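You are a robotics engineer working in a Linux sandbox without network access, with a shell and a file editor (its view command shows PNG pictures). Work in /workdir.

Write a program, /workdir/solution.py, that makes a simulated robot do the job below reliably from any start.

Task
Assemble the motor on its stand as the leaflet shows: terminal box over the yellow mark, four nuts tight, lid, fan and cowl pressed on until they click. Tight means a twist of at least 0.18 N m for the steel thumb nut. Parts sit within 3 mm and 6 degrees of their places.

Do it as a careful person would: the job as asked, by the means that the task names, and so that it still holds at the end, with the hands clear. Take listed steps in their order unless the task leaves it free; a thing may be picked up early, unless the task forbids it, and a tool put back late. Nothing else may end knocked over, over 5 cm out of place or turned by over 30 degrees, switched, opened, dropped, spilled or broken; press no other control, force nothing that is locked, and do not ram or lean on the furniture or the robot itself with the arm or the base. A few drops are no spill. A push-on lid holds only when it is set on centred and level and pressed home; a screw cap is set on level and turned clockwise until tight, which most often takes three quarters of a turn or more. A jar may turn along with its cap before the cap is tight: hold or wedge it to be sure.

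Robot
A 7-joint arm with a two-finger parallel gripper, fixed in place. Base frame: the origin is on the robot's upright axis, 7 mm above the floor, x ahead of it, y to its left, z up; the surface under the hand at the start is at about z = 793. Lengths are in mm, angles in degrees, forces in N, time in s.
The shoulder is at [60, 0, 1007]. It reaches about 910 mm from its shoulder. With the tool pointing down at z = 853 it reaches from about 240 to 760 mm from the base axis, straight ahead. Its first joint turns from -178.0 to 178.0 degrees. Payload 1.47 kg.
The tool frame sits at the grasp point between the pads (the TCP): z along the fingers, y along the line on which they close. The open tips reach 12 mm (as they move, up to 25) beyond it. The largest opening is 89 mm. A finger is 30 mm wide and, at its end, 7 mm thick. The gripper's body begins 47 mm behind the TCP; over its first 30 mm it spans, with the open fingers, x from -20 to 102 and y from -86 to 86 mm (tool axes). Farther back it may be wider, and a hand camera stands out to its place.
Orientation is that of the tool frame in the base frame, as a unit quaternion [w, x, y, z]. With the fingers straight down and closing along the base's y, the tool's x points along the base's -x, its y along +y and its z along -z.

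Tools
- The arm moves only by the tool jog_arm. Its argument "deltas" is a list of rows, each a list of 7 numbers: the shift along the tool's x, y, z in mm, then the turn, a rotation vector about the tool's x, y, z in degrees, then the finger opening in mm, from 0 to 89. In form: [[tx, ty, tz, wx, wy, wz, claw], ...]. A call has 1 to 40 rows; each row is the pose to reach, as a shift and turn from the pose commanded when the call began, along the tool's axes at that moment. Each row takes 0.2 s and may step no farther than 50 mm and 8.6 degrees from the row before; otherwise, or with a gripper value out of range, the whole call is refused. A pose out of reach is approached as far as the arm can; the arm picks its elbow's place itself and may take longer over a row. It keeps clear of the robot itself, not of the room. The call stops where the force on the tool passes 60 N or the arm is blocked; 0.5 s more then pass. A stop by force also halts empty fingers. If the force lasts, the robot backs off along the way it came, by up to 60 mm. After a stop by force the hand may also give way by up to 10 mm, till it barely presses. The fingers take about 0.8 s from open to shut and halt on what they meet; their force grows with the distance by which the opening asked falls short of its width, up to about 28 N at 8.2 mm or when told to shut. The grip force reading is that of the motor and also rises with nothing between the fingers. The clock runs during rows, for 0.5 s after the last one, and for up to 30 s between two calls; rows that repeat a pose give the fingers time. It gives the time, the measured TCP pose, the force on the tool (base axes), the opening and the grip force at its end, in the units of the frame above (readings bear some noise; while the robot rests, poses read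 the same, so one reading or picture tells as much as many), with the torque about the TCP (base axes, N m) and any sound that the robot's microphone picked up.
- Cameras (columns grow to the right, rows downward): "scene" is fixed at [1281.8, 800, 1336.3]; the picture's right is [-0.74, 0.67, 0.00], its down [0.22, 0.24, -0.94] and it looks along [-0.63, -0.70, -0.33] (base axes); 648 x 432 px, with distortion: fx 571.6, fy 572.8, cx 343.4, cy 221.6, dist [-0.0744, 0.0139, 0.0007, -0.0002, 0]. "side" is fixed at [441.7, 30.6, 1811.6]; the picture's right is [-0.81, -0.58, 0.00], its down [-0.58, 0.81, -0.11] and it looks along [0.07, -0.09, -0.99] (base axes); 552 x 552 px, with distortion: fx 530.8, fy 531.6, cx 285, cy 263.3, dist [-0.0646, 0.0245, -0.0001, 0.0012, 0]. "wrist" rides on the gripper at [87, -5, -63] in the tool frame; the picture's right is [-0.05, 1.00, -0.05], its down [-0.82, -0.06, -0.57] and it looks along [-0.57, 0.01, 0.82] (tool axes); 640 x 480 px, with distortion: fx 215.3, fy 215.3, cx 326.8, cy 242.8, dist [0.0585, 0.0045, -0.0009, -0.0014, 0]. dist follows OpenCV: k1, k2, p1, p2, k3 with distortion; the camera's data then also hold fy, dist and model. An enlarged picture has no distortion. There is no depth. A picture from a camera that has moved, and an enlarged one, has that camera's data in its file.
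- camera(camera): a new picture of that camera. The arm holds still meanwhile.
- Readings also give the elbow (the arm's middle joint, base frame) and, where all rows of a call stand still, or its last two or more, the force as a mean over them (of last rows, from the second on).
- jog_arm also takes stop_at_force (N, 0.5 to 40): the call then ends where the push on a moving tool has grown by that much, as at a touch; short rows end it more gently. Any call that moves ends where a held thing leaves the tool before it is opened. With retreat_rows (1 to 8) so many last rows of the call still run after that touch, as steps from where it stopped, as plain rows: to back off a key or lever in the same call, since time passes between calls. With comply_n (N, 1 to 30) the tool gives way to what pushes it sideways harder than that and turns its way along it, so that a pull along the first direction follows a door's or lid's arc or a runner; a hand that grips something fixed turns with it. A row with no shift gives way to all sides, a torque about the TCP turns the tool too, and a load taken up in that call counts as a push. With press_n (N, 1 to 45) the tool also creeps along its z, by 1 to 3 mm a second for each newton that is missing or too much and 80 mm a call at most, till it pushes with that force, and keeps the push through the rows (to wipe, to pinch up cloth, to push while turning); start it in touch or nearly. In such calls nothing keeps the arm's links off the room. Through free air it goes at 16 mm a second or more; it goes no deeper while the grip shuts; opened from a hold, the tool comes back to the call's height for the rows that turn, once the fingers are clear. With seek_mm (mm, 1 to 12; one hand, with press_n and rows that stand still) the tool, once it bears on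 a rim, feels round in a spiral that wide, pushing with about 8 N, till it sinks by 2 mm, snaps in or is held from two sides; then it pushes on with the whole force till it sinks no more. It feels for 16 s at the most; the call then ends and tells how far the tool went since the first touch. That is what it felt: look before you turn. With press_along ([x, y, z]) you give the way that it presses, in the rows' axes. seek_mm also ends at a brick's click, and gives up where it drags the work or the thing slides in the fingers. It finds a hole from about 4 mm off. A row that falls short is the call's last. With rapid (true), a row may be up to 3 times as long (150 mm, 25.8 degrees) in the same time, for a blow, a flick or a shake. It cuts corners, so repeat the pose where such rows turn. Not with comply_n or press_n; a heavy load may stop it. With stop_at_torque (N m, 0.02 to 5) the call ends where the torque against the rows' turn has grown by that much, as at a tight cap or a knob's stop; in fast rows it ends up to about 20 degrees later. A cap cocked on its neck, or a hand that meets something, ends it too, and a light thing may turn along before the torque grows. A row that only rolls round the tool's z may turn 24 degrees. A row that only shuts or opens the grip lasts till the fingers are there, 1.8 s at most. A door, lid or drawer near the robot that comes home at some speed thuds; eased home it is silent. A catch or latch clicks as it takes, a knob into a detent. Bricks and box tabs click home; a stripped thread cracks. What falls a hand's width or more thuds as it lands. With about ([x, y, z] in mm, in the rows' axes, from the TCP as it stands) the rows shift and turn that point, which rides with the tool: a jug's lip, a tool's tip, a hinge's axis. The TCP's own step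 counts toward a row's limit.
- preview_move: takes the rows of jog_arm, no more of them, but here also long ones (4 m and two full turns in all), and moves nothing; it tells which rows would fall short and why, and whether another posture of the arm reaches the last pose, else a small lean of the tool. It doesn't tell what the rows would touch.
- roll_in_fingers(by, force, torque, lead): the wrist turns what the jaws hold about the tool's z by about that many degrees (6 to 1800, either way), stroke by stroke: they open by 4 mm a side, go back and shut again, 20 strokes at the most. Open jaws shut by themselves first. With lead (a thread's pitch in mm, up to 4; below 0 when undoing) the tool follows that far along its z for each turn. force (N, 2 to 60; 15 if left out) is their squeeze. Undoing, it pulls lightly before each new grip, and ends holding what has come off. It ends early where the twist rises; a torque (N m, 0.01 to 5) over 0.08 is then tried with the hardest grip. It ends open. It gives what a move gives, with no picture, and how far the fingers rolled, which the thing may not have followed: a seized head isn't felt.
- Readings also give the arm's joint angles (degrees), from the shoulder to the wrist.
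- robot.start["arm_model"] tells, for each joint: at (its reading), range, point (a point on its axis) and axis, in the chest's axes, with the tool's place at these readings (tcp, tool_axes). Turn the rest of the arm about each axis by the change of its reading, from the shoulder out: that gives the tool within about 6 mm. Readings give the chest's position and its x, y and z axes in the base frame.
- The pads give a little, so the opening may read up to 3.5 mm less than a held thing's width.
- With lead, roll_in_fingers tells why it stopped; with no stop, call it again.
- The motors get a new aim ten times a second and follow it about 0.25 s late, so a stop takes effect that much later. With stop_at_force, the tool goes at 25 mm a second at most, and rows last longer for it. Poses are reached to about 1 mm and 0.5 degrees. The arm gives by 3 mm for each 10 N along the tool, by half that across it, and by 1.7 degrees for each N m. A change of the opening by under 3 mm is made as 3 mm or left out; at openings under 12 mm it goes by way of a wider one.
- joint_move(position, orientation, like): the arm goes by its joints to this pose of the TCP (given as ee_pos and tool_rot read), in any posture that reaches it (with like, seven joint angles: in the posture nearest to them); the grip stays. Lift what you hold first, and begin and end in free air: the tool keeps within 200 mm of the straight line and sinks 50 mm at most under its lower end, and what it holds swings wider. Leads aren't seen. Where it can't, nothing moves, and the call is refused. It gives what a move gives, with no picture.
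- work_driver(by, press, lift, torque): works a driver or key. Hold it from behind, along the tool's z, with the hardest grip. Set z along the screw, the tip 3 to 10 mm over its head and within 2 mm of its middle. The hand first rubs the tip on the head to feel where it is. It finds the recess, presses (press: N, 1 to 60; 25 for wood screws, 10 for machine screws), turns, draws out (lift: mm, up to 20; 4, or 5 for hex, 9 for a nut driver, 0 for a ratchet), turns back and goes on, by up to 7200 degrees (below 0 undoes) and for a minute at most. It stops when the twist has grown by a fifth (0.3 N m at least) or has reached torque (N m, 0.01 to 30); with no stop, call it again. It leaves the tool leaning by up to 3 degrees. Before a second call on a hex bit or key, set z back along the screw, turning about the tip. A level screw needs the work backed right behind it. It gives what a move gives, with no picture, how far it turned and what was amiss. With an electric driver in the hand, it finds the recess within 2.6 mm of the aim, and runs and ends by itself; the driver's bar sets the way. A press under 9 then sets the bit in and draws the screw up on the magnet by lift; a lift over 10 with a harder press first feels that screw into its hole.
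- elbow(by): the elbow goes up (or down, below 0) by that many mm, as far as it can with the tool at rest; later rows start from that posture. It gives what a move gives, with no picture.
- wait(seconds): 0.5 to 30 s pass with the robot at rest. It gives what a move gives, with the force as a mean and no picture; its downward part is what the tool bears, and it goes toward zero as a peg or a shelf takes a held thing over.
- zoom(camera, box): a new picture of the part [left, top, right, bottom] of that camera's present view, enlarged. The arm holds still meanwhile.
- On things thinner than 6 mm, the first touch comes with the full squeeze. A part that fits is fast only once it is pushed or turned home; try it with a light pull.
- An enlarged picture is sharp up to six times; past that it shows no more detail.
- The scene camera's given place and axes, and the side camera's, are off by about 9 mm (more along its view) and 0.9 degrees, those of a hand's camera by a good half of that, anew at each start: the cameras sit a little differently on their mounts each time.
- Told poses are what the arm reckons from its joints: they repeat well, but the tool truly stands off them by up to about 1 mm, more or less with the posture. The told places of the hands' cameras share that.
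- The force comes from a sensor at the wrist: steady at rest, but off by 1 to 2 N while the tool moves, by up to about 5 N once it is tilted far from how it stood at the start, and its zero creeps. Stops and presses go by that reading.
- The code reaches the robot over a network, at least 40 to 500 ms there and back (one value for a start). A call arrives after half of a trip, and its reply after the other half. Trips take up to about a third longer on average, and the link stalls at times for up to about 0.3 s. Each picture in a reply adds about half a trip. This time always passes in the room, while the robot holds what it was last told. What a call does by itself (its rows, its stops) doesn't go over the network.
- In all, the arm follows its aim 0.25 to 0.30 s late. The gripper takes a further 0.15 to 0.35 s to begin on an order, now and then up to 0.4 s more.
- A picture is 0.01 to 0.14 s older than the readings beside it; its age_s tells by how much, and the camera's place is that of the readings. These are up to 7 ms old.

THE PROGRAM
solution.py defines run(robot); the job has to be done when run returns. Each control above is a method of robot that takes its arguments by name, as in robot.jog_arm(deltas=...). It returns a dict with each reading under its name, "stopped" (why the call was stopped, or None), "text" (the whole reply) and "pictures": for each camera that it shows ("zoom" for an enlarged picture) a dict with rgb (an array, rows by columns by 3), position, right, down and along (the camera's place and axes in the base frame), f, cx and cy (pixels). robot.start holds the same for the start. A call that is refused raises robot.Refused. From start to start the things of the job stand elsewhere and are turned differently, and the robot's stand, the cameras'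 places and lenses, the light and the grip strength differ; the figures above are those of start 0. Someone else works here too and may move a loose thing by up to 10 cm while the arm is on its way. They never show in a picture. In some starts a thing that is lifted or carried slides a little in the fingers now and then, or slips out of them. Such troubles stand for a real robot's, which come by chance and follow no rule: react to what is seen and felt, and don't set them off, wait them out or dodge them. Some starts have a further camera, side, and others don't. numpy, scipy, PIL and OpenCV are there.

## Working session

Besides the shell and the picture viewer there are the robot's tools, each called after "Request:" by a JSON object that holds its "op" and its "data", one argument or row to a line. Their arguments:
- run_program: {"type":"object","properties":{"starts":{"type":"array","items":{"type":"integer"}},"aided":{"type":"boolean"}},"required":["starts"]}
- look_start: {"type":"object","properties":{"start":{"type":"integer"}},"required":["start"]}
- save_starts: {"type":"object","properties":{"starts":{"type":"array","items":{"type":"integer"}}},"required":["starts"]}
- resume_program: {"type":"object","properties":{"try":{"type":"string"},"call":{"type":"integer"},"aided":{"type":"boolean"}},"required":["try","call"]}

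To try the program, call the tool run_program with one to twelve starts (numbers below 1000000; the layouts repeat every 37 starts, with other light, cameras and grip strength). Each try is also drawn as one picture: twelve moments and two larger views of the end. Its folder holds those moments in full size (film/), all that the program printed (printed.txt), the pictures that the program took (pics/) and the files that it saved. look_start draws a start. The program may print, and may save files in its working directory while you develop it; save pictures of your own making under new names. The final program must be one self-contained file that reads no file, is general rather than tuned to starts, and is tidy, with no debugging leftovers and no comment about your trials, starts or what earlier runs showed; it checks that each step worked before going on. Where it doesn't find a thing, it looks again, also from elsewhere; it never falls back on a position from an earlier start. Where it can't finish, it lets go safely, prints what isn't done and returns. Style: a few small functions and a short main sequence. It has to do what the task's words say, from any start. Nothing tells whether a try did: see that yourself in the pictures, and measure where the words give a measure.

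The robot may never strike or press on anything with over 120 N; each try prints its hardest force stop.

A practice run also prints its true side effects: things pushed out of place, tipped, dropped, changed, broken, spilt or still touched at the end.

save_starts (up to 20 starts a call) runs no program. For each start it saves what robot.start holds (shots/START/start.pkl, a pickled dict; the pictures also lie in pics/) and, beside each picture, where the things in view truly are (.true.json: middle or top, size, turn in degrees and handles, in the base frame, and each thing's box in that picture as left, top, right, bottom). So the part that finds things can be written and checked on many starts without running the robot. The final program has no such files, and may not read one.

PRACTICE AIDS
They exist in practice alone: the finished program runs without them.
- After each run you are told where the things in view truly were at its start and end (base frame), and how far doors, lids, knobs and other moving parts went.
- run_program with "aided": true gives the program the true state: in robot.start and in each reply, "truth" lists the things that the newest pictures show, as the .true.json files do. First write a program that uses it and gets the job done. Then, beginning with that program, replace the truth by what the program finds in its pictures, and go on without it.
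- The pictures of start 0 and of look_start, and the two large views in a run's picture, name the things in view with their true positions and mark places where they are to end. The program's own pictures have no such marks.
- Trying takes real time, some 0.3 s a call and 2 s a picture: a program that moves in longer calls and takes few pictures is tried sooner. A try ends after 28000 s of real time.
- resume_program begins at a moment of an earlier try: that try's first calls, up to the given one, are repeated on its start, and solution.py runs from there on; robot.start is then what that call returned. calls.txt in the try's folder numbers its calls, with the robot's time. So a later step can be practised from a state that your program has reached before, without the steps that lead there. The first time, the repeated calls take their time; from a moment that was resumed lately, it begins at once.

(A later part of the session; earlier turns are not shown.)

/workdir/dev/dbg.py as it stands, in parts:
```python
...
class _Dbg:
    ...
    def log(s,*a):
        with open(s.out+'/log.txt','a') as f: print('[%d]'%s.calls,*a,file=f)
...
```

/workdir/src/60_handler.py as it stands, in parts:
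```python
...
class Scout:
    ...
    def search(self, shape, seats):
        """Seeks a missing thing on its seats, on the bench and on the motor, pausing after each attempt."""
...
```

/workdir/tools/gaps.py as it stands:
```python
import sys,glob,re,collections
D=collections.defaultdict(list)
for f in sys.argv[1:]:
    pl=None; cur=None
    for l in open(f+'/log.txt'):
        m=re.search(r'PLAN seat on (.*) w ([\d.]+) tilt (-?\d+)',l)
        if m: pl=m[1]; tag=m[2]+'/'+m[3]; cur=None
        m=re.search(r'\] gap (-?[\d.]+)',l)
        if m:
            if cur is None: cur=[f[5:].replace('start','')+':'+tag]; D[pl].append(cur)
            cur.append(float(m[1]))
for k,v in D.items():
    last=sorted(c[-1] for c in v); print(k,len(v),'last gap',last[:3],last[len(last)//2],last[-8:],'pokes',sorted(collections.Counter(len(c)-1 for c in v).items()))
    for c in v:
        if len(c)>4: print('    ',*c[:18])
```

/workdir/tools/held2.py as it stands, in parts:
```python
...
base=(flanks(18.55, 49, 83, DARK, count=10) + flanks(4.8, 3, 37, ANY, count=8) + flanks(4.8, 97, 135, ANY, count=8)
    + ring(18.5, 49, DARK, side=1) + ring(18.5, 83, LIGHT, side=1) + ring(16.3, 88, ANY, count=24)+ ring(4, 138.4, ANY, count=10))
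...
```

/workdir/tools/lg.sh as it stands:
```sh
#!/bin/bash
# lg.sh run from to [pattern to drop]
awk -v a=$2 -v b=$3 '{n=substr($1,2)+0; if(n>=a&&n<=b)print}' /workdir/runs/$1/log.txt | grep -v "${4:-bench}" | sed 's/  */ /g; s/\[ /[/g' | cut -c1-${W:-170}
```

Request:
{"op": "run_program", "data": {
  "starts": [133,124,135],
  "aided": true
}}

```text
start 133: the program ran to its end; ended at 1724 s after 815 calls; force stops 0; side effects: mo bearing1 is still touched; picture: runs/055_start133/film.png
truly, at the start (base frame, mm): ball bearing middle [428.0, 551.0, 810.0], turned -23.0 degrees; ball bearing middle [589.0, 557.0, 810.0], turned 14.0 degrees; stator middle [490.0, 688.0, 846.0], turned -3.0 degrees; rotor middle [673.0, 317.0, 825.0], turned 43.0 degrees; end shield middle [462.0, 241.0, 815.0], turned 17.0 degrees; terminal board middle [666.0, 508.0, 817.0], turned 168.0 degrees; steel thumb nut middle [551.0, 172.0, 814.0], turned -41.0 degrees; steel thumb nut middle [377.0, 420.0, 814.0], turned 155.0 degrees; steel thumb nut middle [323.0, 450.0, 814.0], turned 154.0 degrees; steel thumb nut middle [317.0, 566.0, 814.0], turned -45.0 degrees; terminal box lid middle [371.0, 238.0, 819.0], turned 0.0 degrees; cooling fan middle [355.0, 644.0, 818.0], turned 84.0 degrees; fan cowl middle [709.0, 207.0, 826.0], turned 108.0 degrees
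truly, at the end (base frame, mm): ball bearing middle [518.0, 435.0, 861.0], turned -15.0 degrees; ball bearing middle [517.0, 432.0, 970.0], turned -15.0 degrees; stator middle [502.0, 439.0, 894.0], turned -105.0 degrees; rotor middle [518.0, 435.0, 897.0], turned 175.0 degrees; end shield middle [462.0, 241.0, 815.0], turned 17.0 degrees; terminal board middle [468.0, 449.0, 911.0], turned 75.0 degrees; steel thumb nut middle [551.0, 172.0, 814.0], turned -41.0 degrees; steel thumb nut middle [377.0, 420.0, 814.0], turned 155.0 degrees; steel thumb nut middle [323.0, 450.0, 814.0], turned 154.0 degrees; steel thumb nut middle [317.0, 566.0, 814.0], turned -45.0 degrees; terminal box lid middle [467.0, 449.0, 913.0], turned -105.0 degrees; cooling fan middle [355.0, 644.0, 818.0], turned 84.0 degrees; fan cowl middle [709.0, 207.0, 826.0], turned 108.0 degrees; motor stand middle [518.0, 434.0, 878.0], turned -105.0 degrees; leaflet middle [865.0, 408.0, 939.0], turned -92.0 degrees; dusting brush middle [701.0, 741.0, 814.0], turned 162.0 degrees
TROUBLE step 3 call 83: the stator has been moved <install put_on fetch pick_up take reach_for>
Setback: the stator has been moved.
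TROUBLE step 3 call 111: the stator is not on its seat <install put_on confirm>
Setback: the stator is not on its seat.
TROUBLE step 7 call 366: the ball bearing does not go onto its seat <install put_on insert>
Setback: the ball bearing does not go onto its seat.
TROUBLE step 7 call 455: the ball bearing does not go onto its seat <install put_on insert>
Setback: the ball bearing does not go onto its seat.
TROUBLE step 7 call 546: the ball bearing does not go onto its seat <install put_on insert>
Setback: the ball bearing does not go onto its seat.
TROUBLE step 7 call 635: the ball bearing does not go onto its seat <install put_on insert>
Setback: the ball bearing does not go onto its seat.
TROUBLE step 7 call 724: the ball bearing does not go onto its seat <install put_on insert>
Setback: the ball bearing does not go onto its seat.
TROUBLE step 7 call 815: the ball bearing does not go onto its seat <install put_on insert>
steps 7 sim 1724 real 2609

start 124: the program ran to its end; ended at 1239 s after 494 calls; force stops 0; side effects: none; picture: runs/055_start124/film.png
truly, at the start (base frame, mm): ball bearing middle [491.0, 636.0, 797.0], turned -99.0 degrees; ball bearing middle [364.0, 328.0, 797.0], turned -144.0 degrees; stator middle [563.0, 465.0, 833.0], turned -98.0 degrees; rotor middle [423.0, 494.0, 811.0], turned -40.0 degrees; end shield middle [408.0, 152.0, 802.0], turned -95.0 degrees; terminal board middle [414.0, 235.0, 803.0], turned -117.0 degrees; steel thumb nut middle [331.0, 273.0, 801.0], turned -14.0 degrees; steel thumb nut middle [305.0, 386.0, 801.0], turned 68.0 degrees; steel thumb nut middle [589.0, 247.0, 801.0], turned -79.0 degrees; steel thumb nut middle [337.0, 215.0, 801.0], turned -19.0 degrees; terminal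 box lid middle [404.0, 646.0, 806.0], turned -132.0 degrees; cooling fan middle [288.0, 140.0, 805.0], turned 73.0 degrees; fan cowl middle [552.0, 88.0, 812.0], turned -80.0 degrees; motor stand middle [499.0, 331.0, 865.0], turned -106.0 degrees; leaflet middle [785.0, 229.0, 925.0], turned -89.0 degrees
truly, at the end (base frame, mm): ball bearing middle [499.0, 330.0, 913.0], turned -77.0 degrees; stator middle [483.0, 335.0, 881.0], turned -106.0 degrees; rotor middle [499.0, 331.0, 884.0], turned 91.0 degrees; end shield middle [499.0, 331.0, 923.0], turned -16.0 degrees; steel thumb nut middle [474.0, 376.0, 935.0], turned -58.0 degrees; steel thumb nut middle [545.0, 356.0, 935.0], turned 18.0 degrees; steel thumb nut middle [454.0, 305.0, 935.0], turned -87.0 degrees; steel thumb nut middle [524.0, 285.0, 935.0], turned -60.0 degrees; terminal box lid middle [448.0, 345.0, 900.0], turned -106.0 degrees; cooling fan middle [288.0, 140.0, 805.0], turned 73.0 degrees; fan cowl middle [552.0, 88.0, 812.0], turned -80.0 degrees; motor stand middle [499.0, 330.0, 865.0], turned -106.0 degrees; leaflet middle [785.0, 229.0, 925.0], turned -89.0 degrees
steps 13 sim 1238 real 1862

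start 135: the program ran to its end; ended at 1187 s after 479 calls; force stops 0; side effects: none; picture: runs/055_start135/film.png
truly, at the start (base frame, mm): ball bearing middle [329.0, 299.0, 796.0], turned -14.0 degrees; ball bearing middle [274.0, 603.0, 796.0], turned -26.0 degrees; stator middle [440.0, 607.0, 831.0], turned -136.0 degrees; rotor middle [411.0, 506.0, 810.0], turned 59.0 degrees; end shield middle [430.0, 212.0, 801.0], turned -50.0 degrees; terminal board middle [313.0, 348.0, 802.0], turned -149.0 degrees; steel thumb nut middle [355.0, 332.0, 799.0], turned 99.0 degrees; steel thumb nut middle [329.0, 426.0, 799.0], turned -99.0 degrees; steel thumb nut middle [265.0, 99.0, 799.0], turned 57.0 degrees; steel thumb nut middle [319.0, 676.0, 799.0], turned -101.0 degrees; terminal box lid middle [293.0, 550.0, 804.0], turned 169.0 degrees; cooling fan middle [307.0, 207.0, 803.0], turned -28.0 degrees; fan cowl middle [556.0, 165.0, 811.0], turned 32.0 degrees
truly, at the end (base frame, mm): ball bearing middle [521.0, 357.0, 912.0], turned -19.0 degrees; ball bearing middle [520.0, 358.0, 847.0], turned -61.0 degrees; stator middle [511.0, 371.0, 879.0], turned -145.0 degrees; rotor middle [521.0, 357.0, 882.0], turned -128.0 degrees; end shield middle [521.0, 358.0, 922.0], turned 34.0 degrees; terminal board middle [491.0, 401.0, 896.0], turned -145.0 degrees; steel thumb nut middle [530.0, 408.0, 934.0], turned 58.0 degrees; steel thumb nut middle [572.0, 348.0, 934.0], turned -154.0 degrees; steel thumb nut middle [469.0, 367.0, 934.0], turned 61.0 degrees; steel thumb nut middle [511.0, 306.0, 934.0], turned -154.0 degrees; terminal box lid middle [490.0, 401.0, 898.0], turned -145.0 degrees; cooling fan middle [307.0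, 207.0, 803.0], turned -28.0 degrees; fan cowl middle [556.0, 165.0, 811.0], turned 32.0 degrees; motor stand middle [521.0, 357.0, 863.0], turned -146.0 degrees; leaflet middle [761.0, 368.0, 924.0], turned -91.0 degrees
steps 13 sim 1187 real 1939
```

```bash
cd /workdir; python3 tools/gaps.py runs/055_* | cut -c1-200; grep -n "mark\|stand \[" runs/055_start133/log.txt | head -12 | cut -c1-170; W=190 tools/lg.sh 055_start133 262 325 'drop\|patterns' | head -50
```

```text
stand ball bearing 3 last gap [2.2, 2.6, 3.4] 2.6 [2.2, 2.6, 3.4] pokes [(1, 3)]
stand stator 4 last gap [-0.4, -0.2, 0.4] 0.4 [-0.4, -0.2, 0.4, 0.5] pokes [(1, 4)]
stator terminal board 3 last gap [0.0, 0.6, 0.6] 0.6 [0.0, 0.6, 0.6] pokes [(1, 3)]
stator terminal box lid 3 last gap [0.7, 1.4, 1.5] 1.4 [0.7, 1.4, 1.5] pokes [(1, 2), (2, 1)]
rotor holder rotor 3 last gap [0.7, 2.5, 9.9] 2.5 [0.7, 2.5, 9.9] pokes [(1, 2), (12, 1)]
     055_124:9.6/75 38.8 39.0 38.9 38.8 38.6 38.9 39.0 38.8 39.1 39.0 38.8 9.9
stand rotor 3 last gap [-0.2, 0.5, 2.1] 0.5 [-0.2, 0.5, 2.1] pokes [(1, 3)]
rotor ball bearing 8 last gap [-0.6, 0.3, 43.1] 43.3 [-0.6, 0.3, 43.1, 43.2, 43.3, 43.9, 45.0, 45.1] pokes [(1, 2), (32, 6)]
     055_133:30/0 42.6 42.7 42.8 43.0 42.7 42.7 42.8 42.5 42.8 42.8 42.8 42.9 43.0 42.8 42.9 43.0 42.6
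     055_133:30/0 43.1 43.0 43.1 43.0 43.2 42.9 43.3 45.3 42.8 43.0 43.1 43.0 43.0 45.4 45.2 45.4 43.0
     055_133:30/0 42.7 42.8 42.8 42.9 42.9 42.8 42.9 43.1 42.9 43.0 43.0 43.0 43.2 45.3 45.4 45.3 45.4
     055_133:30/0 45.1 43.0 43.1 43.1 43.3 43.3 43.4 43.2 43.1 43.2 43.5 43.2 43.3 43.4 45.7 45.3 44.9
     055_133:30/0 46.0 45.9 45.4 46.2 45.9 45.7 45.9 43.9 43.5 43.8 43.6 43.8 43.8 44.0 44.0 44.1 45.7
     055_133:30/0 42.9 42.8 42.8 42.9 42.7 42.8 42.8 42.9 44.8 45.1 44.8 44.5 42.6 45.1 45.2 45.1 42.8
stand end shield 2 last gap [-0.2, -0.1] -0.1 [-0.2, -0.1] pokes [(1, 2)]
stand thumb nut 8 last gap [0.0, -0.0, 0.1] 0.8 [0.0, -0.0, 0.1, 0.3, 0.8, 0.8, 1.1, 1.2] pokes [(1, 6), (4, 1), (7, 1)]
     055_135:23.7/0 3.5 2.8 3.7 0.8
     055_135:23.7/0 4.0 3.9 4.9 3.9 4.9 4.9 1.2
2:[4] fit001 stand [519.24 432.27 804.68] yaw -104.8 tilt 0.0 score 1.05 spot_stand
3:[14] fit002 stand [519.27 431.87 805.25] yaw -104.9 tilt 0.0 score 1.05 calibrate
4:[14] fit003 stand [518.24 434.63 806.03] yaw -104.9 tilt 0.0 score 1.19 calibrate
5:[14] fit004 stand [518.25 434.58 803.99] yaw -104.9 tilt 0.0 score 1.08 calibrate
6:[14] fit005 stand [516.94 433.56 804.9 ] yaw -104.8 tilt 0.0 score 1.17 calibrate
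7:[14] fit006 stand [517.68 434.87 805.97] yaw -104.7 tilt 0.0 score 1.14 calibrate
8:[14] fit007 stand [519.03 433.03 806.14] yaw -105.1 tilt 0.0 score 1.04 calibrate
9:[14] mark 1.1834151993195217 singly [1.05, 1.19, 1.08, 1.17, 1.14, 1.04] [ 1.66  0.9   0.38  0.04 -0.27 -0.19]
10:[14] fit008 stand [517.83 433.74 805.26] yaw -104.7 tilt 0.0 score 1.04 get_bearings
12:[33] STEP 1 clear_stand [] sim 59 real 230
26:[51] fit014 stand [517.6  434.23 805.26] yaw -104.8 tilt 0.0 score 1.07 see
62:[100] fit027 stand [517.65 433.87 805.26] yaw -104.7 tilt 0.0 score 1.04 see
[264] fit071 rotor [516.4 433.03 827.19] yaw 90.3 tilt 0.7 score 1.01 see
[264] sits? rotor [1.05 -0.88 -0.07] tilt 0.7 yaw 0.0 score 1.01
[264] STEP 7 install ['ball bearing'] sim 678 real 877
[266] bench leaflet 1.14 shield 1.07 cowl 1.08 bearing 1.07 fan 1.08 holder 1.08 nut 1.00 nut 1.06 nut 0.93 nut 1.00 missing []
[272] hunches 3:1.11 3:1.10 3:1.10 3:1.10 100:0.28 86:0.15 88:-0.16
[272] hunches 0:1.11
[272] fit072 ball bearing [589.08 556.09 807.22] yaw 12.3 tilt 0.0 score 1.11 revisit
[272] sits? ball bearing [121.84 -72.31 -114.54] tilt 0.0 yaw 0.0 score 1.11
[272] PLAN seat on rotor ball bearing none
[272] PLAN seat on rotor ball bearing w 30 tilt 0 cost 3.0 r642 att [-0. -0. 0.] bend 58 -> r630 att [-0. 0. -13.] bend 72 tip 0
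[272] PLAN aside ball bearing w 30 tilt -20 cost 3.0 r767 att [-7. -19. -19.] bend 46 -> r642 att [5. -19. 15.] bend 25 tip 0
[274] fit073 ball bearing [589.59 556.47 807.14] yaw 12.3 tilt 0.0 score 1.07 see
[278] fit074 ball bearing [590.11 557.2 807.14] yaw 12.3 tilt 0.0 score 1.07 take
[278] fit075 ball bearing [589.32 556.89 805.55] yaw 12.3 tilt 0.3 score 1.09 take
[278] took ball bearing opening 29.2 off [0.41 0.15 0.94 -0.03 -0.02 0.18]
[289] hunches 2:1.10 2:1.09 2:1.09 2:1.08 95:0.13 80:-0.39 97:-0.47
[289] hunches 0:1.10
[289] fit076 ball bearing [385.1 551.45 806.96] yaw 12.3 tilt 0.0 score 1.10 revisit
[289] PLAN seat on rotor ball bearing w 30 tilt 0 cost 3.0 r640 att [-0. 0. -2.] bend 58 -> r630 att [-0. 0. -13.] bend 72 tip 0
[291] fit077 ball bearing [385.55 552.07 806.89] yaw 12.3 tilt 0.0 score 1.11 see
[295] fit078 ball bearing [385.65 552.95 806.89] yaw 12.3 tilt 0.0 score 1.06 take
[295] fit079 ball bearing [384.8 551.8 805.5] yaw 12.3 tilt 0.3 score 1.07 take
[295] took ball bearing opening 30.0 off [0.73 -0.05 0.54 -0. 0. 0.1 ]
[298] fit080 ball bearing [515.77 433.12 984.47] yaw -14.5 tilt 0.3 score 1.04 check_load
[298] slid 0.12 [-0.26 -0.2 -0.13 -0.11 0.12 -0. ] opening 30.0
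[299] fit081 rotor [517.37 433.95 827.26] yaw 90.3 tilt 0.0 score 0.96 see
[299] base moved [0.13 0.14 0. 0. 0. -0. ]
[301] gap 42.6 [0.3 0.2 1. ] [1.07 0.54]
[303] gap 42.7 [0.5 0.5 -0.1] [0.67 0.54]
[305] gap 42.8 [0.1 0.1 -0.1] [1.57 0.04]
[307] gap 43.0 [0.2 0.2 0.3] [-0.09 1.11]
[309] gap 42.7 [0.4 0.5 -0.1] [1.26 -0.99]
[311] gap 42.7 [-0.1 -0.4 0. ] [1.67 1.42]
[313] gap 42.8 [-0.1 -0.2 0.4] [-0.31 -0.22]
[315] gap 42.5 [-0.3 -0.1 0.4] [2.72 0.34]
[317] gap 42.8 [0.1 -0.3 0.2] [0.8 2.83]
[319] gap 42.8 [1.5 -0.1 -0.6] [-1.55 1.33]
[321] gap 42.8 [0.4 0.3 0.5] [-0.6 -1.37]
[323] gap 42.9 [-0.1 0.3 -0.4] [2.16 -1.04]
[325] gap 43.0 [0. -0.3 -0.2] [2.5 1.93]
```

```bash
cd /workdir && cat src/40_arm.py
```

```text
# ---------------------------------------------------------------- the arm

SHOULDER = np.array([60.0, 0.0, 1007.0])
UPPER_ARM, FOREARM, FOREARM_CRANK, WRIST_OFFSET, HAND_LENGTH = 297.7, 351.2, 0.2263, 76.0, 246.7
FULL_STRETCH, ROLL_LIMIT, WIDE_OPEN = 642.0, 165.0, 89.0
MAST = 111.0  # the bearing of the wrist beyond which the arm meets the robot's own mast
DOWN = turn(x=180)
GIVE = np.array([[0.55, 0, 0.35], [0, 1.1, 0], [0.35, 0, 1.35]]) / 1000  # mm per N and mm of reach: out, across, up


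def bearing_of(point):
    return heading(point - SHOULDER)


def stretch_of(tool):
    """The distance from shoulder to wrist that a pose of the tool takes."""
    hub = carry(inverse(tool), SHOULDER) + [0, 0, HAND_LENGTH]
    return np.hypot(hub[2], norm(hub[:2]) - WRIST_OFFSET)


def posture_of(tool):
    """The elbow, the wrist and the last two joints' angles for a pose of the tool, with the elbow up."""
    axis = tool[:3, 2]
    hub = tool[:3, 3] - HAND_LENGTH * axis
    outward = hub - SHOULDER
    offset = unit(outward - (outward @ axis) * axis)
    for _ in range(4):
        wrist = hub - WRIST_OFFSET * offset
        line, span = unit(wrist - SHOULDER), min(norm(wrist - SHOULDER), UPPER_ARM + FOREARM - 1)
        across = unit(np.cross(UP, line))
        run = (span ** 2 + UPPER_ARM ** 2 - FOREARM ** 2) / (2 * span)
        elbow = SHOULDER + run * line + np.sqrt(max(UPPER_ARM ** 2 - run ** 2, 0)) * np.cross(line, across)
        forearm = unit(wrist - elbow + FOREARM_CRANK * np.cross(across, wrist - elbow))
        bend = forearm - (forearm @ axis) * axis
        offset = unit(0.15 * offset + bend * np.sign(bend @ offset))
    return elbow, wrist, heading([forearm @ axis, forearm @ offset]), -heading(offset @ tool[:3, :3])


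def attitude_of(tool, last_joint=None):
    """The tool's lean (two numbers) and roll, seen from the shoulder."""
    local = turn(z=-bearing_of(tool[:3, 3])) @ tool
    lean = unit(np.cross(-UP, local[:3, 2])) * angle_between(-UP, local[:3, 2])
    near = -(posture_of(tool)[3] if last_joint is None else last_joint)
    return np.r_[lean[:2], near + wrap(heading((turn(*-lean) @ local)[:3, 0]) - near)]


def tool_at(point, attitude):
    point = np.asarray(point, float)
    return shift(*point) @ turn(z=bearing_of(point)) @ turn(*attitude[:2]) @ turn(z=attitude[2]) @ DOWN


def within_reach(tool):
    """The pose, leaning outward as far as the arm's length calls for."""
    axis = unit(np.cross(tool[:3, 3] - SHOULDER, UP))
    for _ in range(70):
        if stretch_of(tool) <= FULL_STRETCH:
            break
        tool = about(tool[:3, 3], turn(*axis)) @ tool
    return tool


def steps_between(start, end, step=45.0, swing=8.0):
    six = six_of(inverse(start) @ end)
    count = int(max(norm(six[:3]) / step, norm(six[3:]) / swing)) + 1
    return [start @ motion(six * (k + 1) / count) for k in range(count)]


class Arm:
    """Moves the tool to poses in the base frame, keeping track of the pose that is commanded (aim)."""

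    def __init__(self, robot):
        self.robot = robot
        self.note(robot.start)
        self.aim = self.pose
        self.claw = min(self.opening, WIDE_OPEN)
        self.clicked = False

    def note(self, reply):
        w, x, y, z = reply["tool_rot"]
        self.pose = motion([*reply["ee_pos"], *Rotation.from_quat([x, y, z, w]).as_rotvec(degrees=True)])
        self.force = np.array(reply.get("mean force", reply["contact_force"]))
        self.torque = np.array(reply["ft_torque"])
        self.opening, self.joints, self.text = reply["opening"], reply["joint angles"], reply["text"]
        self.stopped, self.heard = bool(reply["stopped"]), reply.get("heard")

    def rows_for(self, poses):
        return [[*six_of(inverse(self.aim) @ pose), self.claw] for pose in poses]

    def send(self, rows, **options):
        """One call through these rows. Tells whether it came to their end."""
        self.note(self.robot.jog_arm(deltas=np.array(rows, float).tolist(), **options))
        self.clicked |= any(sound in str(self.heard) for sound in ("snap", "click"))
        if self.stopped or "out of reach" in self.text:
            self.aim = self.pose
            if "left the tool" in self.text:
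                raise Trouble("a part slipped out of the fingers")
            return False
        self.aim = self.aim @ motion(rows[-1][:6])
        return True

    def follow(self, poses, step=45.0):
        """Goes through the poses in free air."""
        path = [pose for start, end in zip([self.aim, *poses], poses) for pose in steps_between(start, end, step)]
        path += path[-1:]
        while path:
            rows = self.rows_for(path[:40])
            count = min([k for k, row in enumerate(rows) if norm(row[3:6]) > 160] + [40])
            if not self.send(rows[:count]):
                raise Trouble("the arm did not get through")
            path = path[count:]
        if norm(six_of(inverse(self.aim) @ self.pose)) > 1.7 and norm(self.force) < 2.5: DBG.log('MISS', six_of(inverse(self.aim) @ self.pose))  #DBG
        if norm(self.force) < 2.5:
            self.aim = self.aim @ motion(0.3 * six_of(inverse(self.aim) @ self.pose))

    def move(self, pose, step=45.0):
        self.follow([pose], step)

    def rise(self, height, step=45.0):
        self.follow([within_reach(shift(z=height * share) @ self.aim) for share in (0.5, 1)], step)

    def route(self, goal):
        """Poses across to the goal at the level of the lower end, with the last joint kept inside its range."""
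        level = min(self.aim[2, 3], goal[2, 3])
        first = np.r_[self.aim[:2, 3], level, attitude_of(self.aim, self.joints[6])]
        last = np.r_[goal[:2, 3], level, attitude_of(goal)]
        count = int(max(norm((last - first)[:3]) / 36, norm((last - first)[3:]) / 6.2)) + 2
        return [tool_at(step[:3], step[3:]) for step in np.linspace(first, last, count)]

    def grip(self, opening):
        self.claw = float(np.clip(opening, 0, WIDE_OPEN))
        self.send(self.rows_for([self.aim] * 3))

    def feel(self, goal, force):
        """Moves straight toward a pose until it meets that force. Tells whether it did."""
        start, way = self.aim, six_of(inverse(self.aim) @ goal)
        if self.send(self.rows_for(steps_between(start, goal, max(2.0, norm(way[:3]) / 39))), stop_at_force=force):
            return False
        if not self.stopped:
            raise Trouble("a pose is out of reach")
        self.aim = start @ motion(way * (carry(inverse(start), self.pose[:3, 3]) @ way[:3]) / norm(way[:3]) ** 2)
        return True

    def press(self, way, limit, done):
        """Presses that way, harder and harder up to the limit, until done(). The arm gives, so it steers by feel."""
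        start, zero, peaks = self.pose, self.force, 0
        frame = turn(z=bearing_of(start[:3, 3]))[:3, :3]
        give = frame @ GIVE @ frame.T * norm(start[:3, 3] - SHOULDER)
        for _ in range(22):
            force = min((self.force - zero)[2] + 8, limit)
            upright = about(self.aim[:3, 3], turn(*six_of(start @ inverse(self.pose))[3:]))
            step = give @ (force * way + self.force - zero) - (self.pose - start)[:3, 3] * [0.8, 0.8, 0]
            self.send(self.rows_for([shift(*step) @ upright @ self.aim] * 4))
            peaks += force == limit
            if done() or peaks == 3 or self.stopped:
                break
        DBG.log('pressed', self.force - zero, (self.pose - start)[:3, 3], self.heard)  #DBG
        self.move(shift(*self.pose[:3, 3] - start[:3, 3]) @ start, 6)

    def helix(self, centre, angle, pitch=0.0):
        """Rows that turn the tool about the upright through a point, following a thread of that pitch."""
        axis, rows = self.aim[2, :3], []
        upright = axis[2] < -0.9997
        axis, pivot = (-UP, np.zeros(3)) if upright else (axis, carry(inverse(self.aim), centre))
        for part in np.linspace(0, angle, int(abs(angle) / (23 if upright else 8.4)) + 2)[1:]:
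            moved = pivot - carry(turn(*axis * part), pivot) + axis * pitch * part / 360
            rows.append([*moved, *axis * part, self.claw])
        return rows

    def settle(self, tool):
        """Goes by the joints to a pose in free air, ending with the elbow up."""
        x, y, z, w = map(float, Rotation.from_matrix(tool[:3, :3]).as_quat())
        like = [float(bearing_of(tool[:3, 3])), 0, 0, 110, 0, 70, float(posture_of(tool)[3])]
        self.note(self.robot.joint_move(position=tool[:3, 3].tolist(), orientation=[w, x, y, z], like=like))
        self.aim = self.pose
```

```bash
cd /workdir && cat > tools/zb.py <<'EOF'
import sys,re,collections,numpy as np
D=collections.defaultdict(list)
for f in sys.argv[1:]:
    pl=None; cur=None; lev=None; tk=[]
    for l in open(f+'/log.txt'):
        m=re.search(r'fit\d+ (.*) \[\s*(\S+)\s+(\S+)\s+([\d.]+)\s*\] yaw \S+ tilt (\S+) score (\S+) (\w+)',l)
        if m and m[7]=='get_bearings': lev=float(m[4])
        if m and m[7]=='take': tk.append((float(m[4]),float(m[5]),float(m[6])))
        m=re.search(r'PLAN seat on (.*) w ([\d.]+) tilt (-?\d+)',l)
        if m: pl=m[1]; cur=None; tk=[]; slid=0
        m=re.search(r'\] slid ([\d.]+)',l)
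        if m: slid=max(slid,float(m[1]))
        m=re.search(r'\] gap (-?[\d.]+)',l)
        if m and lev and len(tk)>=2 and abs(tk[-2][0]-lev)<4 and slid<=0.6:
            if cur is None: cur=[f[5:],tk[-2][0]-lev,tk[-1][0]-lev,0]; D[pl].append(cur)
            cur[3]=float(m[1])
for k,v in D.items():
    A=np.array([c[1:] for c in v]); med=np.median(A[:,2]) if k!='rotor ball bearing' else 41; A=A[np.abs(A[:,2]-med)<3]
    zi,zt,g=A.T; base=g-zi
    co=np.linalg.lstsq(np.c_[zi,zt,np.ones(len(A))],-base,rcond=None)[0]
    print('%-24s n%3d zi %.2f+-%.2f zt %.2f+-%.2f | now %.2f+-%.2f (%.1f..%.1f) level %.2f take %.2f half %.2f+-%.2f (%.1f..%.1f) best %s %.2f'%(k,len(A),zi.mean(),zi.std(),zt.mean(),zt.std(),g.mean(),g.std(),g.min(),g.max(),base.std(),(base+zt).std(),(base+zi*.4).mean(),(base+zi*.4).std(),(base+zi*.4).min(),(base+zi*.4).max(),co[:2].round(2),(base+co[0]*zi+co[1]*zt).std()))
EOF
python3 tools/zb.py runs/04[5679]_* runs/05[125]_*; grep "revisit" runs/055_start133/log.txt | cut -c1-100 | head -14; W=170 tools/lg.sh 055_start133 78 113 'drop\|patterns\|hunches' | head -30
```

```text
stand ball bearing       n 54 zi 0.01+-0.59 zt -0.07+-0.22 | now 2.28+-0.55 (0.9..3.6) level 0.62 take 0.65 half 2.27+-0.52 (1.1..3.6) best [ 0.67 -0.45] 0.49
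stator terminal board    n 49 zi -0.08+-0.50 zt -0.86+-0.56 | now 0.69+-0.67 (-0.5..2.0) level 0.72 take 0.78 half 0.73+-0.65 (-0.4..2.3) best [0.58 0.22] 0.63
stator terminal box lid  n 48 zi -0.47+-0.53 zt -0.60+-0.31 | now 0.83+-0.62 (-0.8..2.2) level 0.60 take 0.55 half 1.11+-0.55 (-0.4..2.8) best [0.4  0.73] 0.50
rotor ball bearing       n 27 zi 0.14+-0.88 zt -0.14+-0.28 | now 40.62+-1.48 (38.3..43.9) level 1.01 take 1.11 half 40.54+-1.14 (38.4..42.5) best [-0.13 -0.64] 0.98
stand end shield         n 46 zi -0.18+-0.40 zt 0.05+-0.24 | now -0.12+-0.84 (-1.6..2.0) level 0.74 take 0.75 half -0.01+-0.75 (-0.9..2.4) best [-0.17  0.47] 0.73
stand thumb nut          n175 zi 0.04+-0.57 zt -0.64+-0.43 | now 0.11+-0.63 (-1.8..2.2) level 0.27 take 0.47 half 0.09+-0.35 (-0.8..2.0) best [-0.05  0.14] 0.27
end shield cooling fan   n 37 zi 0.19+-0.58 zt 0.35+-0.70 | now 0.55+-0.69 (-1.4..1.7) level 0.33 take 0.67 half 0.44+-0.42 (-0.9..1.2) best [-0.13  0.19] 0.30
end shield fan cowl      n 40 zi 0.02+-0.36 zt 0.08+-0.24 | now 0.78+-0.46 (-0.4..1.4) level 0.31 take 0.39 half 0.77+-0.33 (-0.3..1.3) best [ 0.07 -0.07] 0.30
stand stator             n 34 zi -0.42+-0.32 zt -0.54+-0.25 | now -0.45+-0.34 (-1.0..0.4) level 0.22 take 0.30 half -0.20+-0.22 (-0.7..0.2) best [0.18 0.  ] 0.21
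[41] fit009 ball bearing [427.82 550.15 807.01] yaw 12.3 tilt 0.0 score 1.10 revisit
[64] fit016 stator [490.75 704.02 806.12] yaw -2.5 tilt 0.0 score 0.94 revisit
[81] fit020 stator [397.11 566.07 805.74] yaw -1.3 tilt 0.0 score 0.98 revisit
[90] fit022 stator [475.05 574.74 806.22] yaw -1.0 tilt 0.0 score 0.79 revisit
[120] fit030 stator [517.99 433.63 853.49] yaw -111.3 tilt 0.0 score 0.96 revisit
[149] fit038 terminal board [665.77 507.13 806.97] yaw 167.5 tilt 0.0 score 1.07 revisit
[166] fit042 terminal board [385.52 553.33 807.15] yaw 179.5 tilt 0.0 score 1.05 revisit
[191] fit049 terminal box lid [370.74 237.21 806.25] yaw 0.1 tilt 0.0 score 1.14 revisit
[228] fit058 rotor [625.92 366.65 824.56] yaw -47.9 tilt 89.5 score 1.01 revisit
[249] fit065 rotor [623.62 280.51 813.3 ] yaw 91.7 tilt 0.2 score 1.19 revisit
[272] fit072 ball bearing [589.08 556.09 807.22] yaw 12.3 tilt 0.0 score 1.11 revisit
[289] fit076 ball bearing [385.1  551.45 806.96] yaw 12.3 tilt 0.0 score 1.10 revisit
[378] fit084 ball bearing [372.82 541.05 807.17] yaw -12.2 tilt 0.0 score 1.09 revisit
[467] fit092 ball bearing [540.09 265.07 807.1 ] yaw -12.3 tilt 0.0 score 1.06 revisit
[81] fit020 stator [397.11 566.07 805.74] yaw -1.3 tilt 0.0 score 0.98 revisit
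[81] PLAN seat on stand stator w 70.8 tilt 0 cost 0.9 r658 att [0. -0. 119.] bend 67 -> r630 att [-0. -0. 32.] bend 69 tip 0
[83] fit021 stator [402.66 566.56 805.76] yaw -1.0 tilt 0.0 score 0.01 see
[83] TROUBLE step 3 call 83: the stator has been moved <install put_on fetch pick_up take reach_for> 
[84] STEP 3 install ['stator'] sim 221 real 399
[90] fit022 stator [475.05 574.74 806.22] yaw -1.0 tilt 0.0 score 0.79 revisit
[90] sits? stator [-125.04 -76.92 -47.04] tilt 0.0 yaw 103.8 score 0.79
[90] PLAN seat on stand stator w 70.8 tilt 10 cost 3.0 r712 att [-8. -6. 125.] bend 67 -> r625 att [-5. 8. 32.] bend 85 tip 0
[92] fit023 stator [474.65 574.92 806.2 ] yaw 4.1 tilt 0.0 score 0.82 see
[96] fit024 stator [474.52 575.15 806.2 ] yaw 5.8 tilt 0.0 score 0.80 take
[96] fit025 stator [475.16 574.88 804.97] yaw 5.9 tilt 0.4 score 0.92 take
[96] took stator opening 70.7 off [0.15 0.47 -0. -0.21 -0.12 -1.92]
[99] fit026 stator [517.7 433.93 879.36] yaw -104.7 tilt 0.3 score 0.96 check_load
[99] slid 0.78 [-0.13 0.05 -0.61 -0.01 -0.04 -0.02] opening 70.7
[100] fit027 stand [517.65 433.87 805.26] yaw -104.7 tilt 0.0 score 1.04 see
[100] base moved [0.33 0.14 0. -0. 0. 0.03]
[102] gap 0.5 [0.8 0.2 -3. ] [1.16 0.56]
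[105] fit028 stator [517.98 433.48 853.03] yaw -105.5 tilt 0.2 score 0.92 see
[105] sits? stator [0.3 0.42 -0.23] tilt 0.2 yaw -0.8 score 0.92
[111] fit029 stator [518.08 433.62 853.55] yaw -111.1 tilt 0.0 score 0.88 confirm
[111] sits? stator [0.14 0.47 0.29] tilt 0.0 yaw -6.4 score 0.88
[111] TROUBLE step 3 call 111: the stator is not on its seat <install put_on confirm> 
[112] STEP 3 install ['stator'] sim 294 real 480
```

```bash
cd /workdir && cat > tools/xyb.py <<'EOF'
import sys,re,collections,numpy as np
np.set_printoptions(precision=2,suppress=True,linewidth=200)
D=collections.defaultdict(list)
for f in sys.argv[1:]:
    pl=None; cur=None; lev=None; tk=[]
    for l in open(f+'/log.txt'):
        m=re.search(r'fit\d+ (.*) \[\s*(\S+)\s+(\S+)\s+([\d.]+)\s*\] yaw (\S+) tilt (\S+) score (\S+) (\w+)',l)
        if m and m[8]=='get_bearings': lev=float(m[4]); b=np.exp(-1j*np.angle(float(m[2])-60+1j*float(m[3]))); sy=float(m[5])
        if m and m[8]=='take': tk.append(float(m[4]))
        m=re.search(r'PLAN seat on (.*) w ([\d.]+) tilt (-?\d+).*-> r\d+ att \[(.*)\]',l)
        if m: pl=m[1]; cur=None; tk=[]; roll=float(m[4].split()[2])
        m=re.search(r'\] gap (-?[\d.]+) \[.*\] \[(.*)\]',l)
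        if m and lev and len(tk)>=2:
            if cur is None: cur=[f[5:],tk[-2]-lev,roll,[]]; D[pl].append(cur)
            x,y=map(float,m[2].split()); cur[3].append((float(m[1]),(x+1j*y)*b))
S=lambda z:'%5.2f+-%.2f,%5.2f+-%.2f'%(np.real(z).mean(),np.real(z).std(),np.imag(z).mean(),np.imag(z).std()) if len(z) else '-'
for k,v in D.items():
    one=[c[3][0][1] for c in v if len(c[3])==1]; M=[c for c in v if 1<len(c[3])<17]
    print('%-24s first ok %s | first bad %s | second %s | final %s n%d'%(k,S(one),S([c[3][0][1] for c in M]),S([c[3][1][1] for c in M]),S([c[3][-1][1] for c in M]),len(M)))
    G=[c for c in v if len(c[3])<17]; fin=np.array([c[3][-1][1] for c in G]); zi=np.array([c[1] for c in G]); u=np.exp(1j*np.radians([c[2] for c in G]))
    A=np.c_[np.ones(len(G)),u,u*(zi-0)]; co=np.linalg.lstsq(A,fin,rcond=None)[0]
    if 'lid' in k or 'board' in k or 'nut' in k or 'shield' in k: print('      const, tool, tool*zi',co,'rest %.2f of %.2f'%((fin-A@co).std(),fin.std()))
for c in D['stator terminal box lid'][:40]: print(c[0][:3],c[0][9:],'zi %.1f roll %d n%d'%(c[1],c[2],len(c[3])),np.round(c[3][0][1],1),np.round(c[3][-1][1],1),end=' ; ')
EOF
python3 tools/xyb.py runs/04[5679]_* runs/05[125]_*
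```

```text
stand ball bearing       first ok  0.02+-0.42, 0.00+-0.35 | first bad - | second - | final - n0
stand stator             first ok  0.29+-0.37,-0.06+-0.38 | first bad - | second - | final - n0
stator terminal board    first ok  0.38+-0.41, 0.04+-0.32 | first bad  0.02+-0.24, 0.05+-0.53 | second  0.02+-0.33,-0.02+-0.50 | final -0.29+-0.61,-0.24+-0.58 n15
      const, tool, tool*zi [ 0.41-0.07j -0.25-0.06j  0.5 +0.11j] rest 0.60 of 0.70
stator terminal box lid  first ok  0.50+-0.38, 0.03+-0.35 | first bad  0.38+-0.48,-0.02+-0.41 | second  0.17+-0.52,-0.12+-0.49 | final -0.66+-0.78,-0.13+-0.70 n33
      const, tool, tool*zi [-0.02-0.07j -0.14+0.07j  0.82+0.22j] rest 0.82 of 1.04
rotor holder rotor       first ok  0.20+-0.50,-0.05+-0.63 | first bad  0.48+-0.84,-0.01+-0.38 | second  0.17+-0.72, 0.09+-0.37 | final -0.40+-1.09,-1.07+-1.64 n10
rotor ball bearing       first ok  0.48+-0.38, 0.00+-0.27 | first bad - | second - | final - n0
stand end shield         first ok  0.16+-0.31, 0.03+-0.25 | first bad  0.16+-0.25,-0.25+-0.15 | second -0.20+-0.26,-0.25+-0.24 | final -0.37+-0.25,-0.29+-0.32 n8
      const, tool, tool*zi [ 0.22-0.29j -0.08+0.29j  0.31-0.12j] rest 0.42 of 0.46
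stand thumb nut          first ok  0.27+-0.46,-0.00+-0.36 | first bad -0.08+-0.31, 0.05+-0.36 | second -0.01+-0.45, 0.12+-0.32 | final -0.29+-0.42, 0.33+-0.53 n7
      const, tool, tool*zi [ 0.25+0.05j  0.02-0.06j -0.43+0.25j] rest 0.52 of 0.60
end shield cooling fan   first ok  0.51+-0.53,-0.09+-0.25 | first bad - | second - | final - n0
      const, tool, tool*zi [ 0.89-0.45j -0.47+0.39j  0.48-0.06j] rest 0.51 of 0.59
end shield fan cowl      first ok  0.16+-0.44,-0.06+-0.26 | first bad  0.12+-0.00, 0.10+-0.00 | second -0.82+-0.00, 0.24+-0.00 | final -0.82+-0.00, 0.24+-0.00 n1
      const, tool, tool*zi [0.03-0.12j 0.13+0.08j 0.36-0.07j] rest 0.51 of 0.53
stand rotor              first ok  0.50+-0.56,-0.01+-0.37 | first bad - | second - | final - n0
045 21 zi -0.7 roll -83 n1 (0.2+0.8j) (0.2+0.8j) ; 045 22 zi 0.1 roll -62 n1 (0.1+0.4j) (0.1+0.4j) ; 045 27 zi 0.1 roll 1 n1 (0.4-0j) (0.4-0j) ; 045 32 zi -1.1 roll 38 n5 (-0-0j) (-0.5-0.9j) ; 045 35 zi -0.3 roll -33 n7 (0.4+0.1j) (-0.4-0.2j) ; 045 36 zi 0.5 roll 129 n10 (1.1-0.2j) (-2.6+0.2j) ; 045 7 zi -0.7 roll 118 n5 (0.5-0.4j) (0.2-0.8j) ; 045 8 zi -0.9 roll -53 n7 (-0.1+0.6j) (-0.4+0.5j) ; 046 15 zi 0.3 roll -5 n5 (0.9-0.2j) -1j ; 046 18 zi -1.0 roll -14 n5 -0.1j (-0.7-0.4j) ; 046 19 zi -0.2 roll -27 n4 -0.2j (-0.6+0.6j) ; 046 23 zi -0.6 roll 2 n1 (-0.6+0.5j) (-0.6+0.5j) ; 046 24 zi -0.4 roll 78 n1 (0.7-0.7j) (0.7-0.7j) ; 046 28 zi -0.4 roll -25 n16 (0.1-0.3j) (-0.8-1.5j) ; 046 30 zi -0.1 roll 21 n1 (1.1-0.2j) (1.1-0.2j) ; 046 33 zi -0.1 roll -37 n1 (0.3+0.5j) (0.3+0.5j) ; 046 34 zi -0.3 roll 1 n7 (0.1-0.2j) (-0.4-0.4j) ; 047 37 zi -0.4 roll -79 n1 (0.1+0.1j) (0.1+0.1j) ; 047 38 zi -0.4 roll -157 n1 (0.8+0.2j) (0.8+0.2j) ; 047 39 zi -0.1 roll -15 n4 (0.1+0.3j) 0.4j ; 047 41 zi -0.9 roll 140 n1 (0.8-0.8j) (0.8-0.8j) ;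 047 42 zi -0.2 roll -18 n1 (0.6+0.1j) (0.6+0.1j) ; 047 43 zi -0.6 roll 112 n5 (0.6-0.6j) (0.6-1.4j) ; 047 44 zi 0.1 roll 118 n1 (0.3+0.1j) (0.3+0.1j) ; 047 49 zi -1.0 roll -23 n11 (0.7+0j) (-1.3-0.1j) ; 047 53 zi -0.3 roll -45 n7 (0.2+0.4j) (-0.8-0.4j) ; 047 57 zi -0.1 roll 13 n2 (-0.2-0.2j) (-0.1+0.1j) ; 047 66 zi -0.4 roll -2 n7 (-0.1-0.1j) (-0.5-0.3j) ; 047 73 zi -0.8 roll 129 n1 (0.3-0.1j) (0.3-0.1j) ; 049 45 zi -2.1 roll -52 n15 (1+0.2j) (-2+1.7j) ; 049 46 zi -0.6 roll 159 n1 (1-0j) (1-0j) ; 049 47 zi 0.8 roll 8 n11 (0.9-0.2j) (-1.7+0j) ; 049 48 zi -0.9 roll -37 n7 (0.6+0.2j) (-0.9-0.1j) ; 049 50 zi 0.4 roll -58 n7 (-0.1+0.7j) (-1.5+0.7j) ; 049 52 zi 0.4 roll -6 n1 (0.8+0.1j) (0.8+0.1j) ; 049 54 zi -1.3 roll -45 n15 (0.1+1j) (-1.4+0.9j) ; 049 61 zi -0.8 roll 81 n5 (0.8-1j) (-0.5-1.4j) ; 049 62 zi -0.8 roll 20 n7 (1.3+0.6j) (-1.5+0.8j) ; 049 63 zi -0.5 roll -73 n1 (0.9+0.2j) (0.9+0.2j) ; 049 75 zi 0.1 roll -157 n6 (1.2-0j) (0.7+0.1j) ; 
```

```bash
cd /workdir && cat > tmp/q.py <<'EOF'
import sys,re,numpy as np
R=[]
for f in sys.argv[1:]:
    pl=None; cur=None; lev=None; tk=[]
    for l in open(f+'/log.txt'):
        m=re.search(r'fit\d+ (.*) \[\s*(\S+)\s+(\S+)\s+([\d.]+)\s*\] yaw (\S+) tilt (\S+) score (\S+) (\w+)',l)
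        if m and m[8]=='get_bearings': lev=float(m[4])
        if m and m[8]=='take': tk.append((float(m[4]),float(m[6])))
        if m and m[1]=='rotor holder' and cur is None: hs=(float(m[7]),float(m[4])-lev if lev else 0)
        m=re.search(r'PLAN seat on (.*) w ([\d.]+) tilt (-?\d+)',l)
        if m: pl=m[1]; tag=m[2]+'/'+m[3]; cur=None; tk=[]; slid=0
        m=re.search(r'\] slid ([\d.]+)',l)
        if m: slid=float(m[1])
        m=re.search(r'base moved \[(.*)\]',l)
        if m: bm=np.hypot(*map(float,m[1].split()[:2]))
        m=re.search(r'\] gap (-?[\d.]+) \[.*\] \[(.*)\]',l)
        if m and lev and len(tk)>=2 and 'holder' in pl:
            if cur is None: cur=[f[5:].replace('start',''),tag,round(tk[-2][0]-lev-18.5,1),tk[-2][1],slid,hs[0],round(bm,1),0]; R.append(cur)
            cur[-1]+=float(m[1])>15
print('run grasp dz tilt slid holderscore moved misses')
R.sort(key=lambda r:-r[-1])
for a,b in zip(R[:len(R)//2],R[len(R)//2:]): print('%-52s'%' '.join(map(str,a)),*b)
EOF
python3 tmp/q.py runs/04[5679]_* runs/05[125]_*
```

```text
run grasp dz tilt slid holderscore moved misses
049_52 37/-65 -0.1 90.0 4.01 0.7 1.5 32              047_42 37/45 0.1 90.3 0.37 1.14 1.2 0
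052_118 37/-55 -1.4 90.0 1.32 0.0 0.0 25             047_44 37/-55 0.9 90.2 0.29 0.0 0.0 0
046_23 37/-65 0.1 89.7 3.07 0.42 1.6 16              047_49 37/45 0.9 90.8 0.93 1.11 0.3 0
055_124 9.6/75 0.1 90.4 1.75 0.11 0.4 11             047_53 37/-65 -0.2 89.3 0.4 0.48 0.4 0
047_41 37/-65 0.0 90.4 2.82 0.35 1.1 9               047_57 37/-75 0.0 89.8 0.19 0.74 0.5 0
052_122 9.6/75 -1.4 89.9 0.97 0.0 0.0 6              047_66 37/55 -0.3 89.8 0.39 1.0 1.5 0
047_43 37/-65 0.3 90.2 3.34 0.45 0.4 4               049_46 37/-55 -0.6 89.7 3.93 0.24 0.1 0
049_45 37/-55 -1.2 90.1 1.13 0.0 0.0 4               049_47 37/-75 0.4 89.7 0.68 0.72 1.6 0
052_113 37/55 -0.0 89.5 1.03 0.99 2.3 4              049_48 37/-75 -0.6 90.4 0.51 0.85 0.8 0
047_37 37/-65 -1.2 90.3 0.73 0.34 0.6 2              049_50 9.6/75 0.5 90.5 0.11 0.63 2.2 0
047_73 37/-55 0.0 90.5 1.38 0.0 0.0 1                049_52 37/-55 -0.7 89.8 0.46 0.0 0.0 0
051_106 37/-55 -0.2 90.5 0.2 0.23 0.3 1              049_54 37/55 -0.8 90.0 0.65 0.88 0.2 0
045_21 37/-75 -0.1 89.9 0.06 0.85 0.4 0              049_61 37/-75 0.0 90.4 1.48 0.79 0.6 0
045_22 37/-75 0.5 89.9 0.29 0.76 0.6 0               049_62 37/45 -0.3 90.0 0.74 1.05 0.8 0
045_22 37/-65 -0.2 89.6 1.13 0.22 0.2 0              049_63 37/55 -2.0 89.8 0.87 1.06 1.1 0
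045_27 37/-55 -0.1 89.6 0.67 0.0 0.0 0               049_75 37/-65 -0.4 89.7 2.96 0.74 0.5 0
045_32 37/55 -0.7 90.2 0.33 1.05 1.2 0               049_76 37/-75 0.3 90.5 0.42 0.75 0.3 0
045_35 9.6/75 -1.1 89.4 0.96 0.49 0.4 0              051_103 37/55 -0.8 90.1 0.14 0.83 0.5 0
045_7 37/-55 0.7 90.4 0.36 0.13 0.2 0                051_109 9.6/75 0.1 90.0 0.66 1.03 0.7 0
046_15 37/-65 0.7 90.5 0.65 0.22 0.3 0               052_112 37/-75 -0.0 90.6 0.98 0.86 0.1 0
046_18 9.6/75 -0.6 89.9 1.22 1.13 0.3 0              052_114 37/-65 -0.3 90.3 0.36 0.53 0.4 0
046_19 37/-75 -0.2 89.5 0.19 0.83 0.5 0              052_115 37/-55 -0.2 89.8 0.62 0.0 0.0 0
046_23 37/-55 -0.1 90.0 1.25 0.0 0.0 0               052_116 37/45 -0.2 89.8 0.56 1.09 1.5 0
046_24 37/-75 1.1 90.7 0.57 0.97 0.8 0               052_117 37/-75 -0.4 89.9 0.84 0.84 0.6 0
046_28 37/-75 -0.6 89.7 0.62 0.85 0.8 0              052_119 37/-55 -0.0 89.4 0.77 0.0 0.0 0
046_30 37/55 -0.7 90.8 2.74 1.03 0.9 0               052_120 37/-55 0.6 90.5 0.76 0.0 0.0 0
046_33 37/-75 -0.1 89.8 2.45 0.81 1.0 0              052_121 37/-75 -0.3 89.5 0.26 0.98 0.4 0
046_34 37/-75 0.5 89.7 0.24 0.85 0.9 0               052_123 37/45 0.5 89.8 0.36 1.02 0.2 0
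047_38 37/-65 -1.0 89.4 0.41 0.65 0.8 0              055_133 37/-75 0.8 89.5 0.62 0.69 1.7 0
047_39 37/-75 0.3 89.7 0.53 0.71 0.7 0               055_135 37/-75 0.9 90.4 0.23 0.92 0.6 0
```

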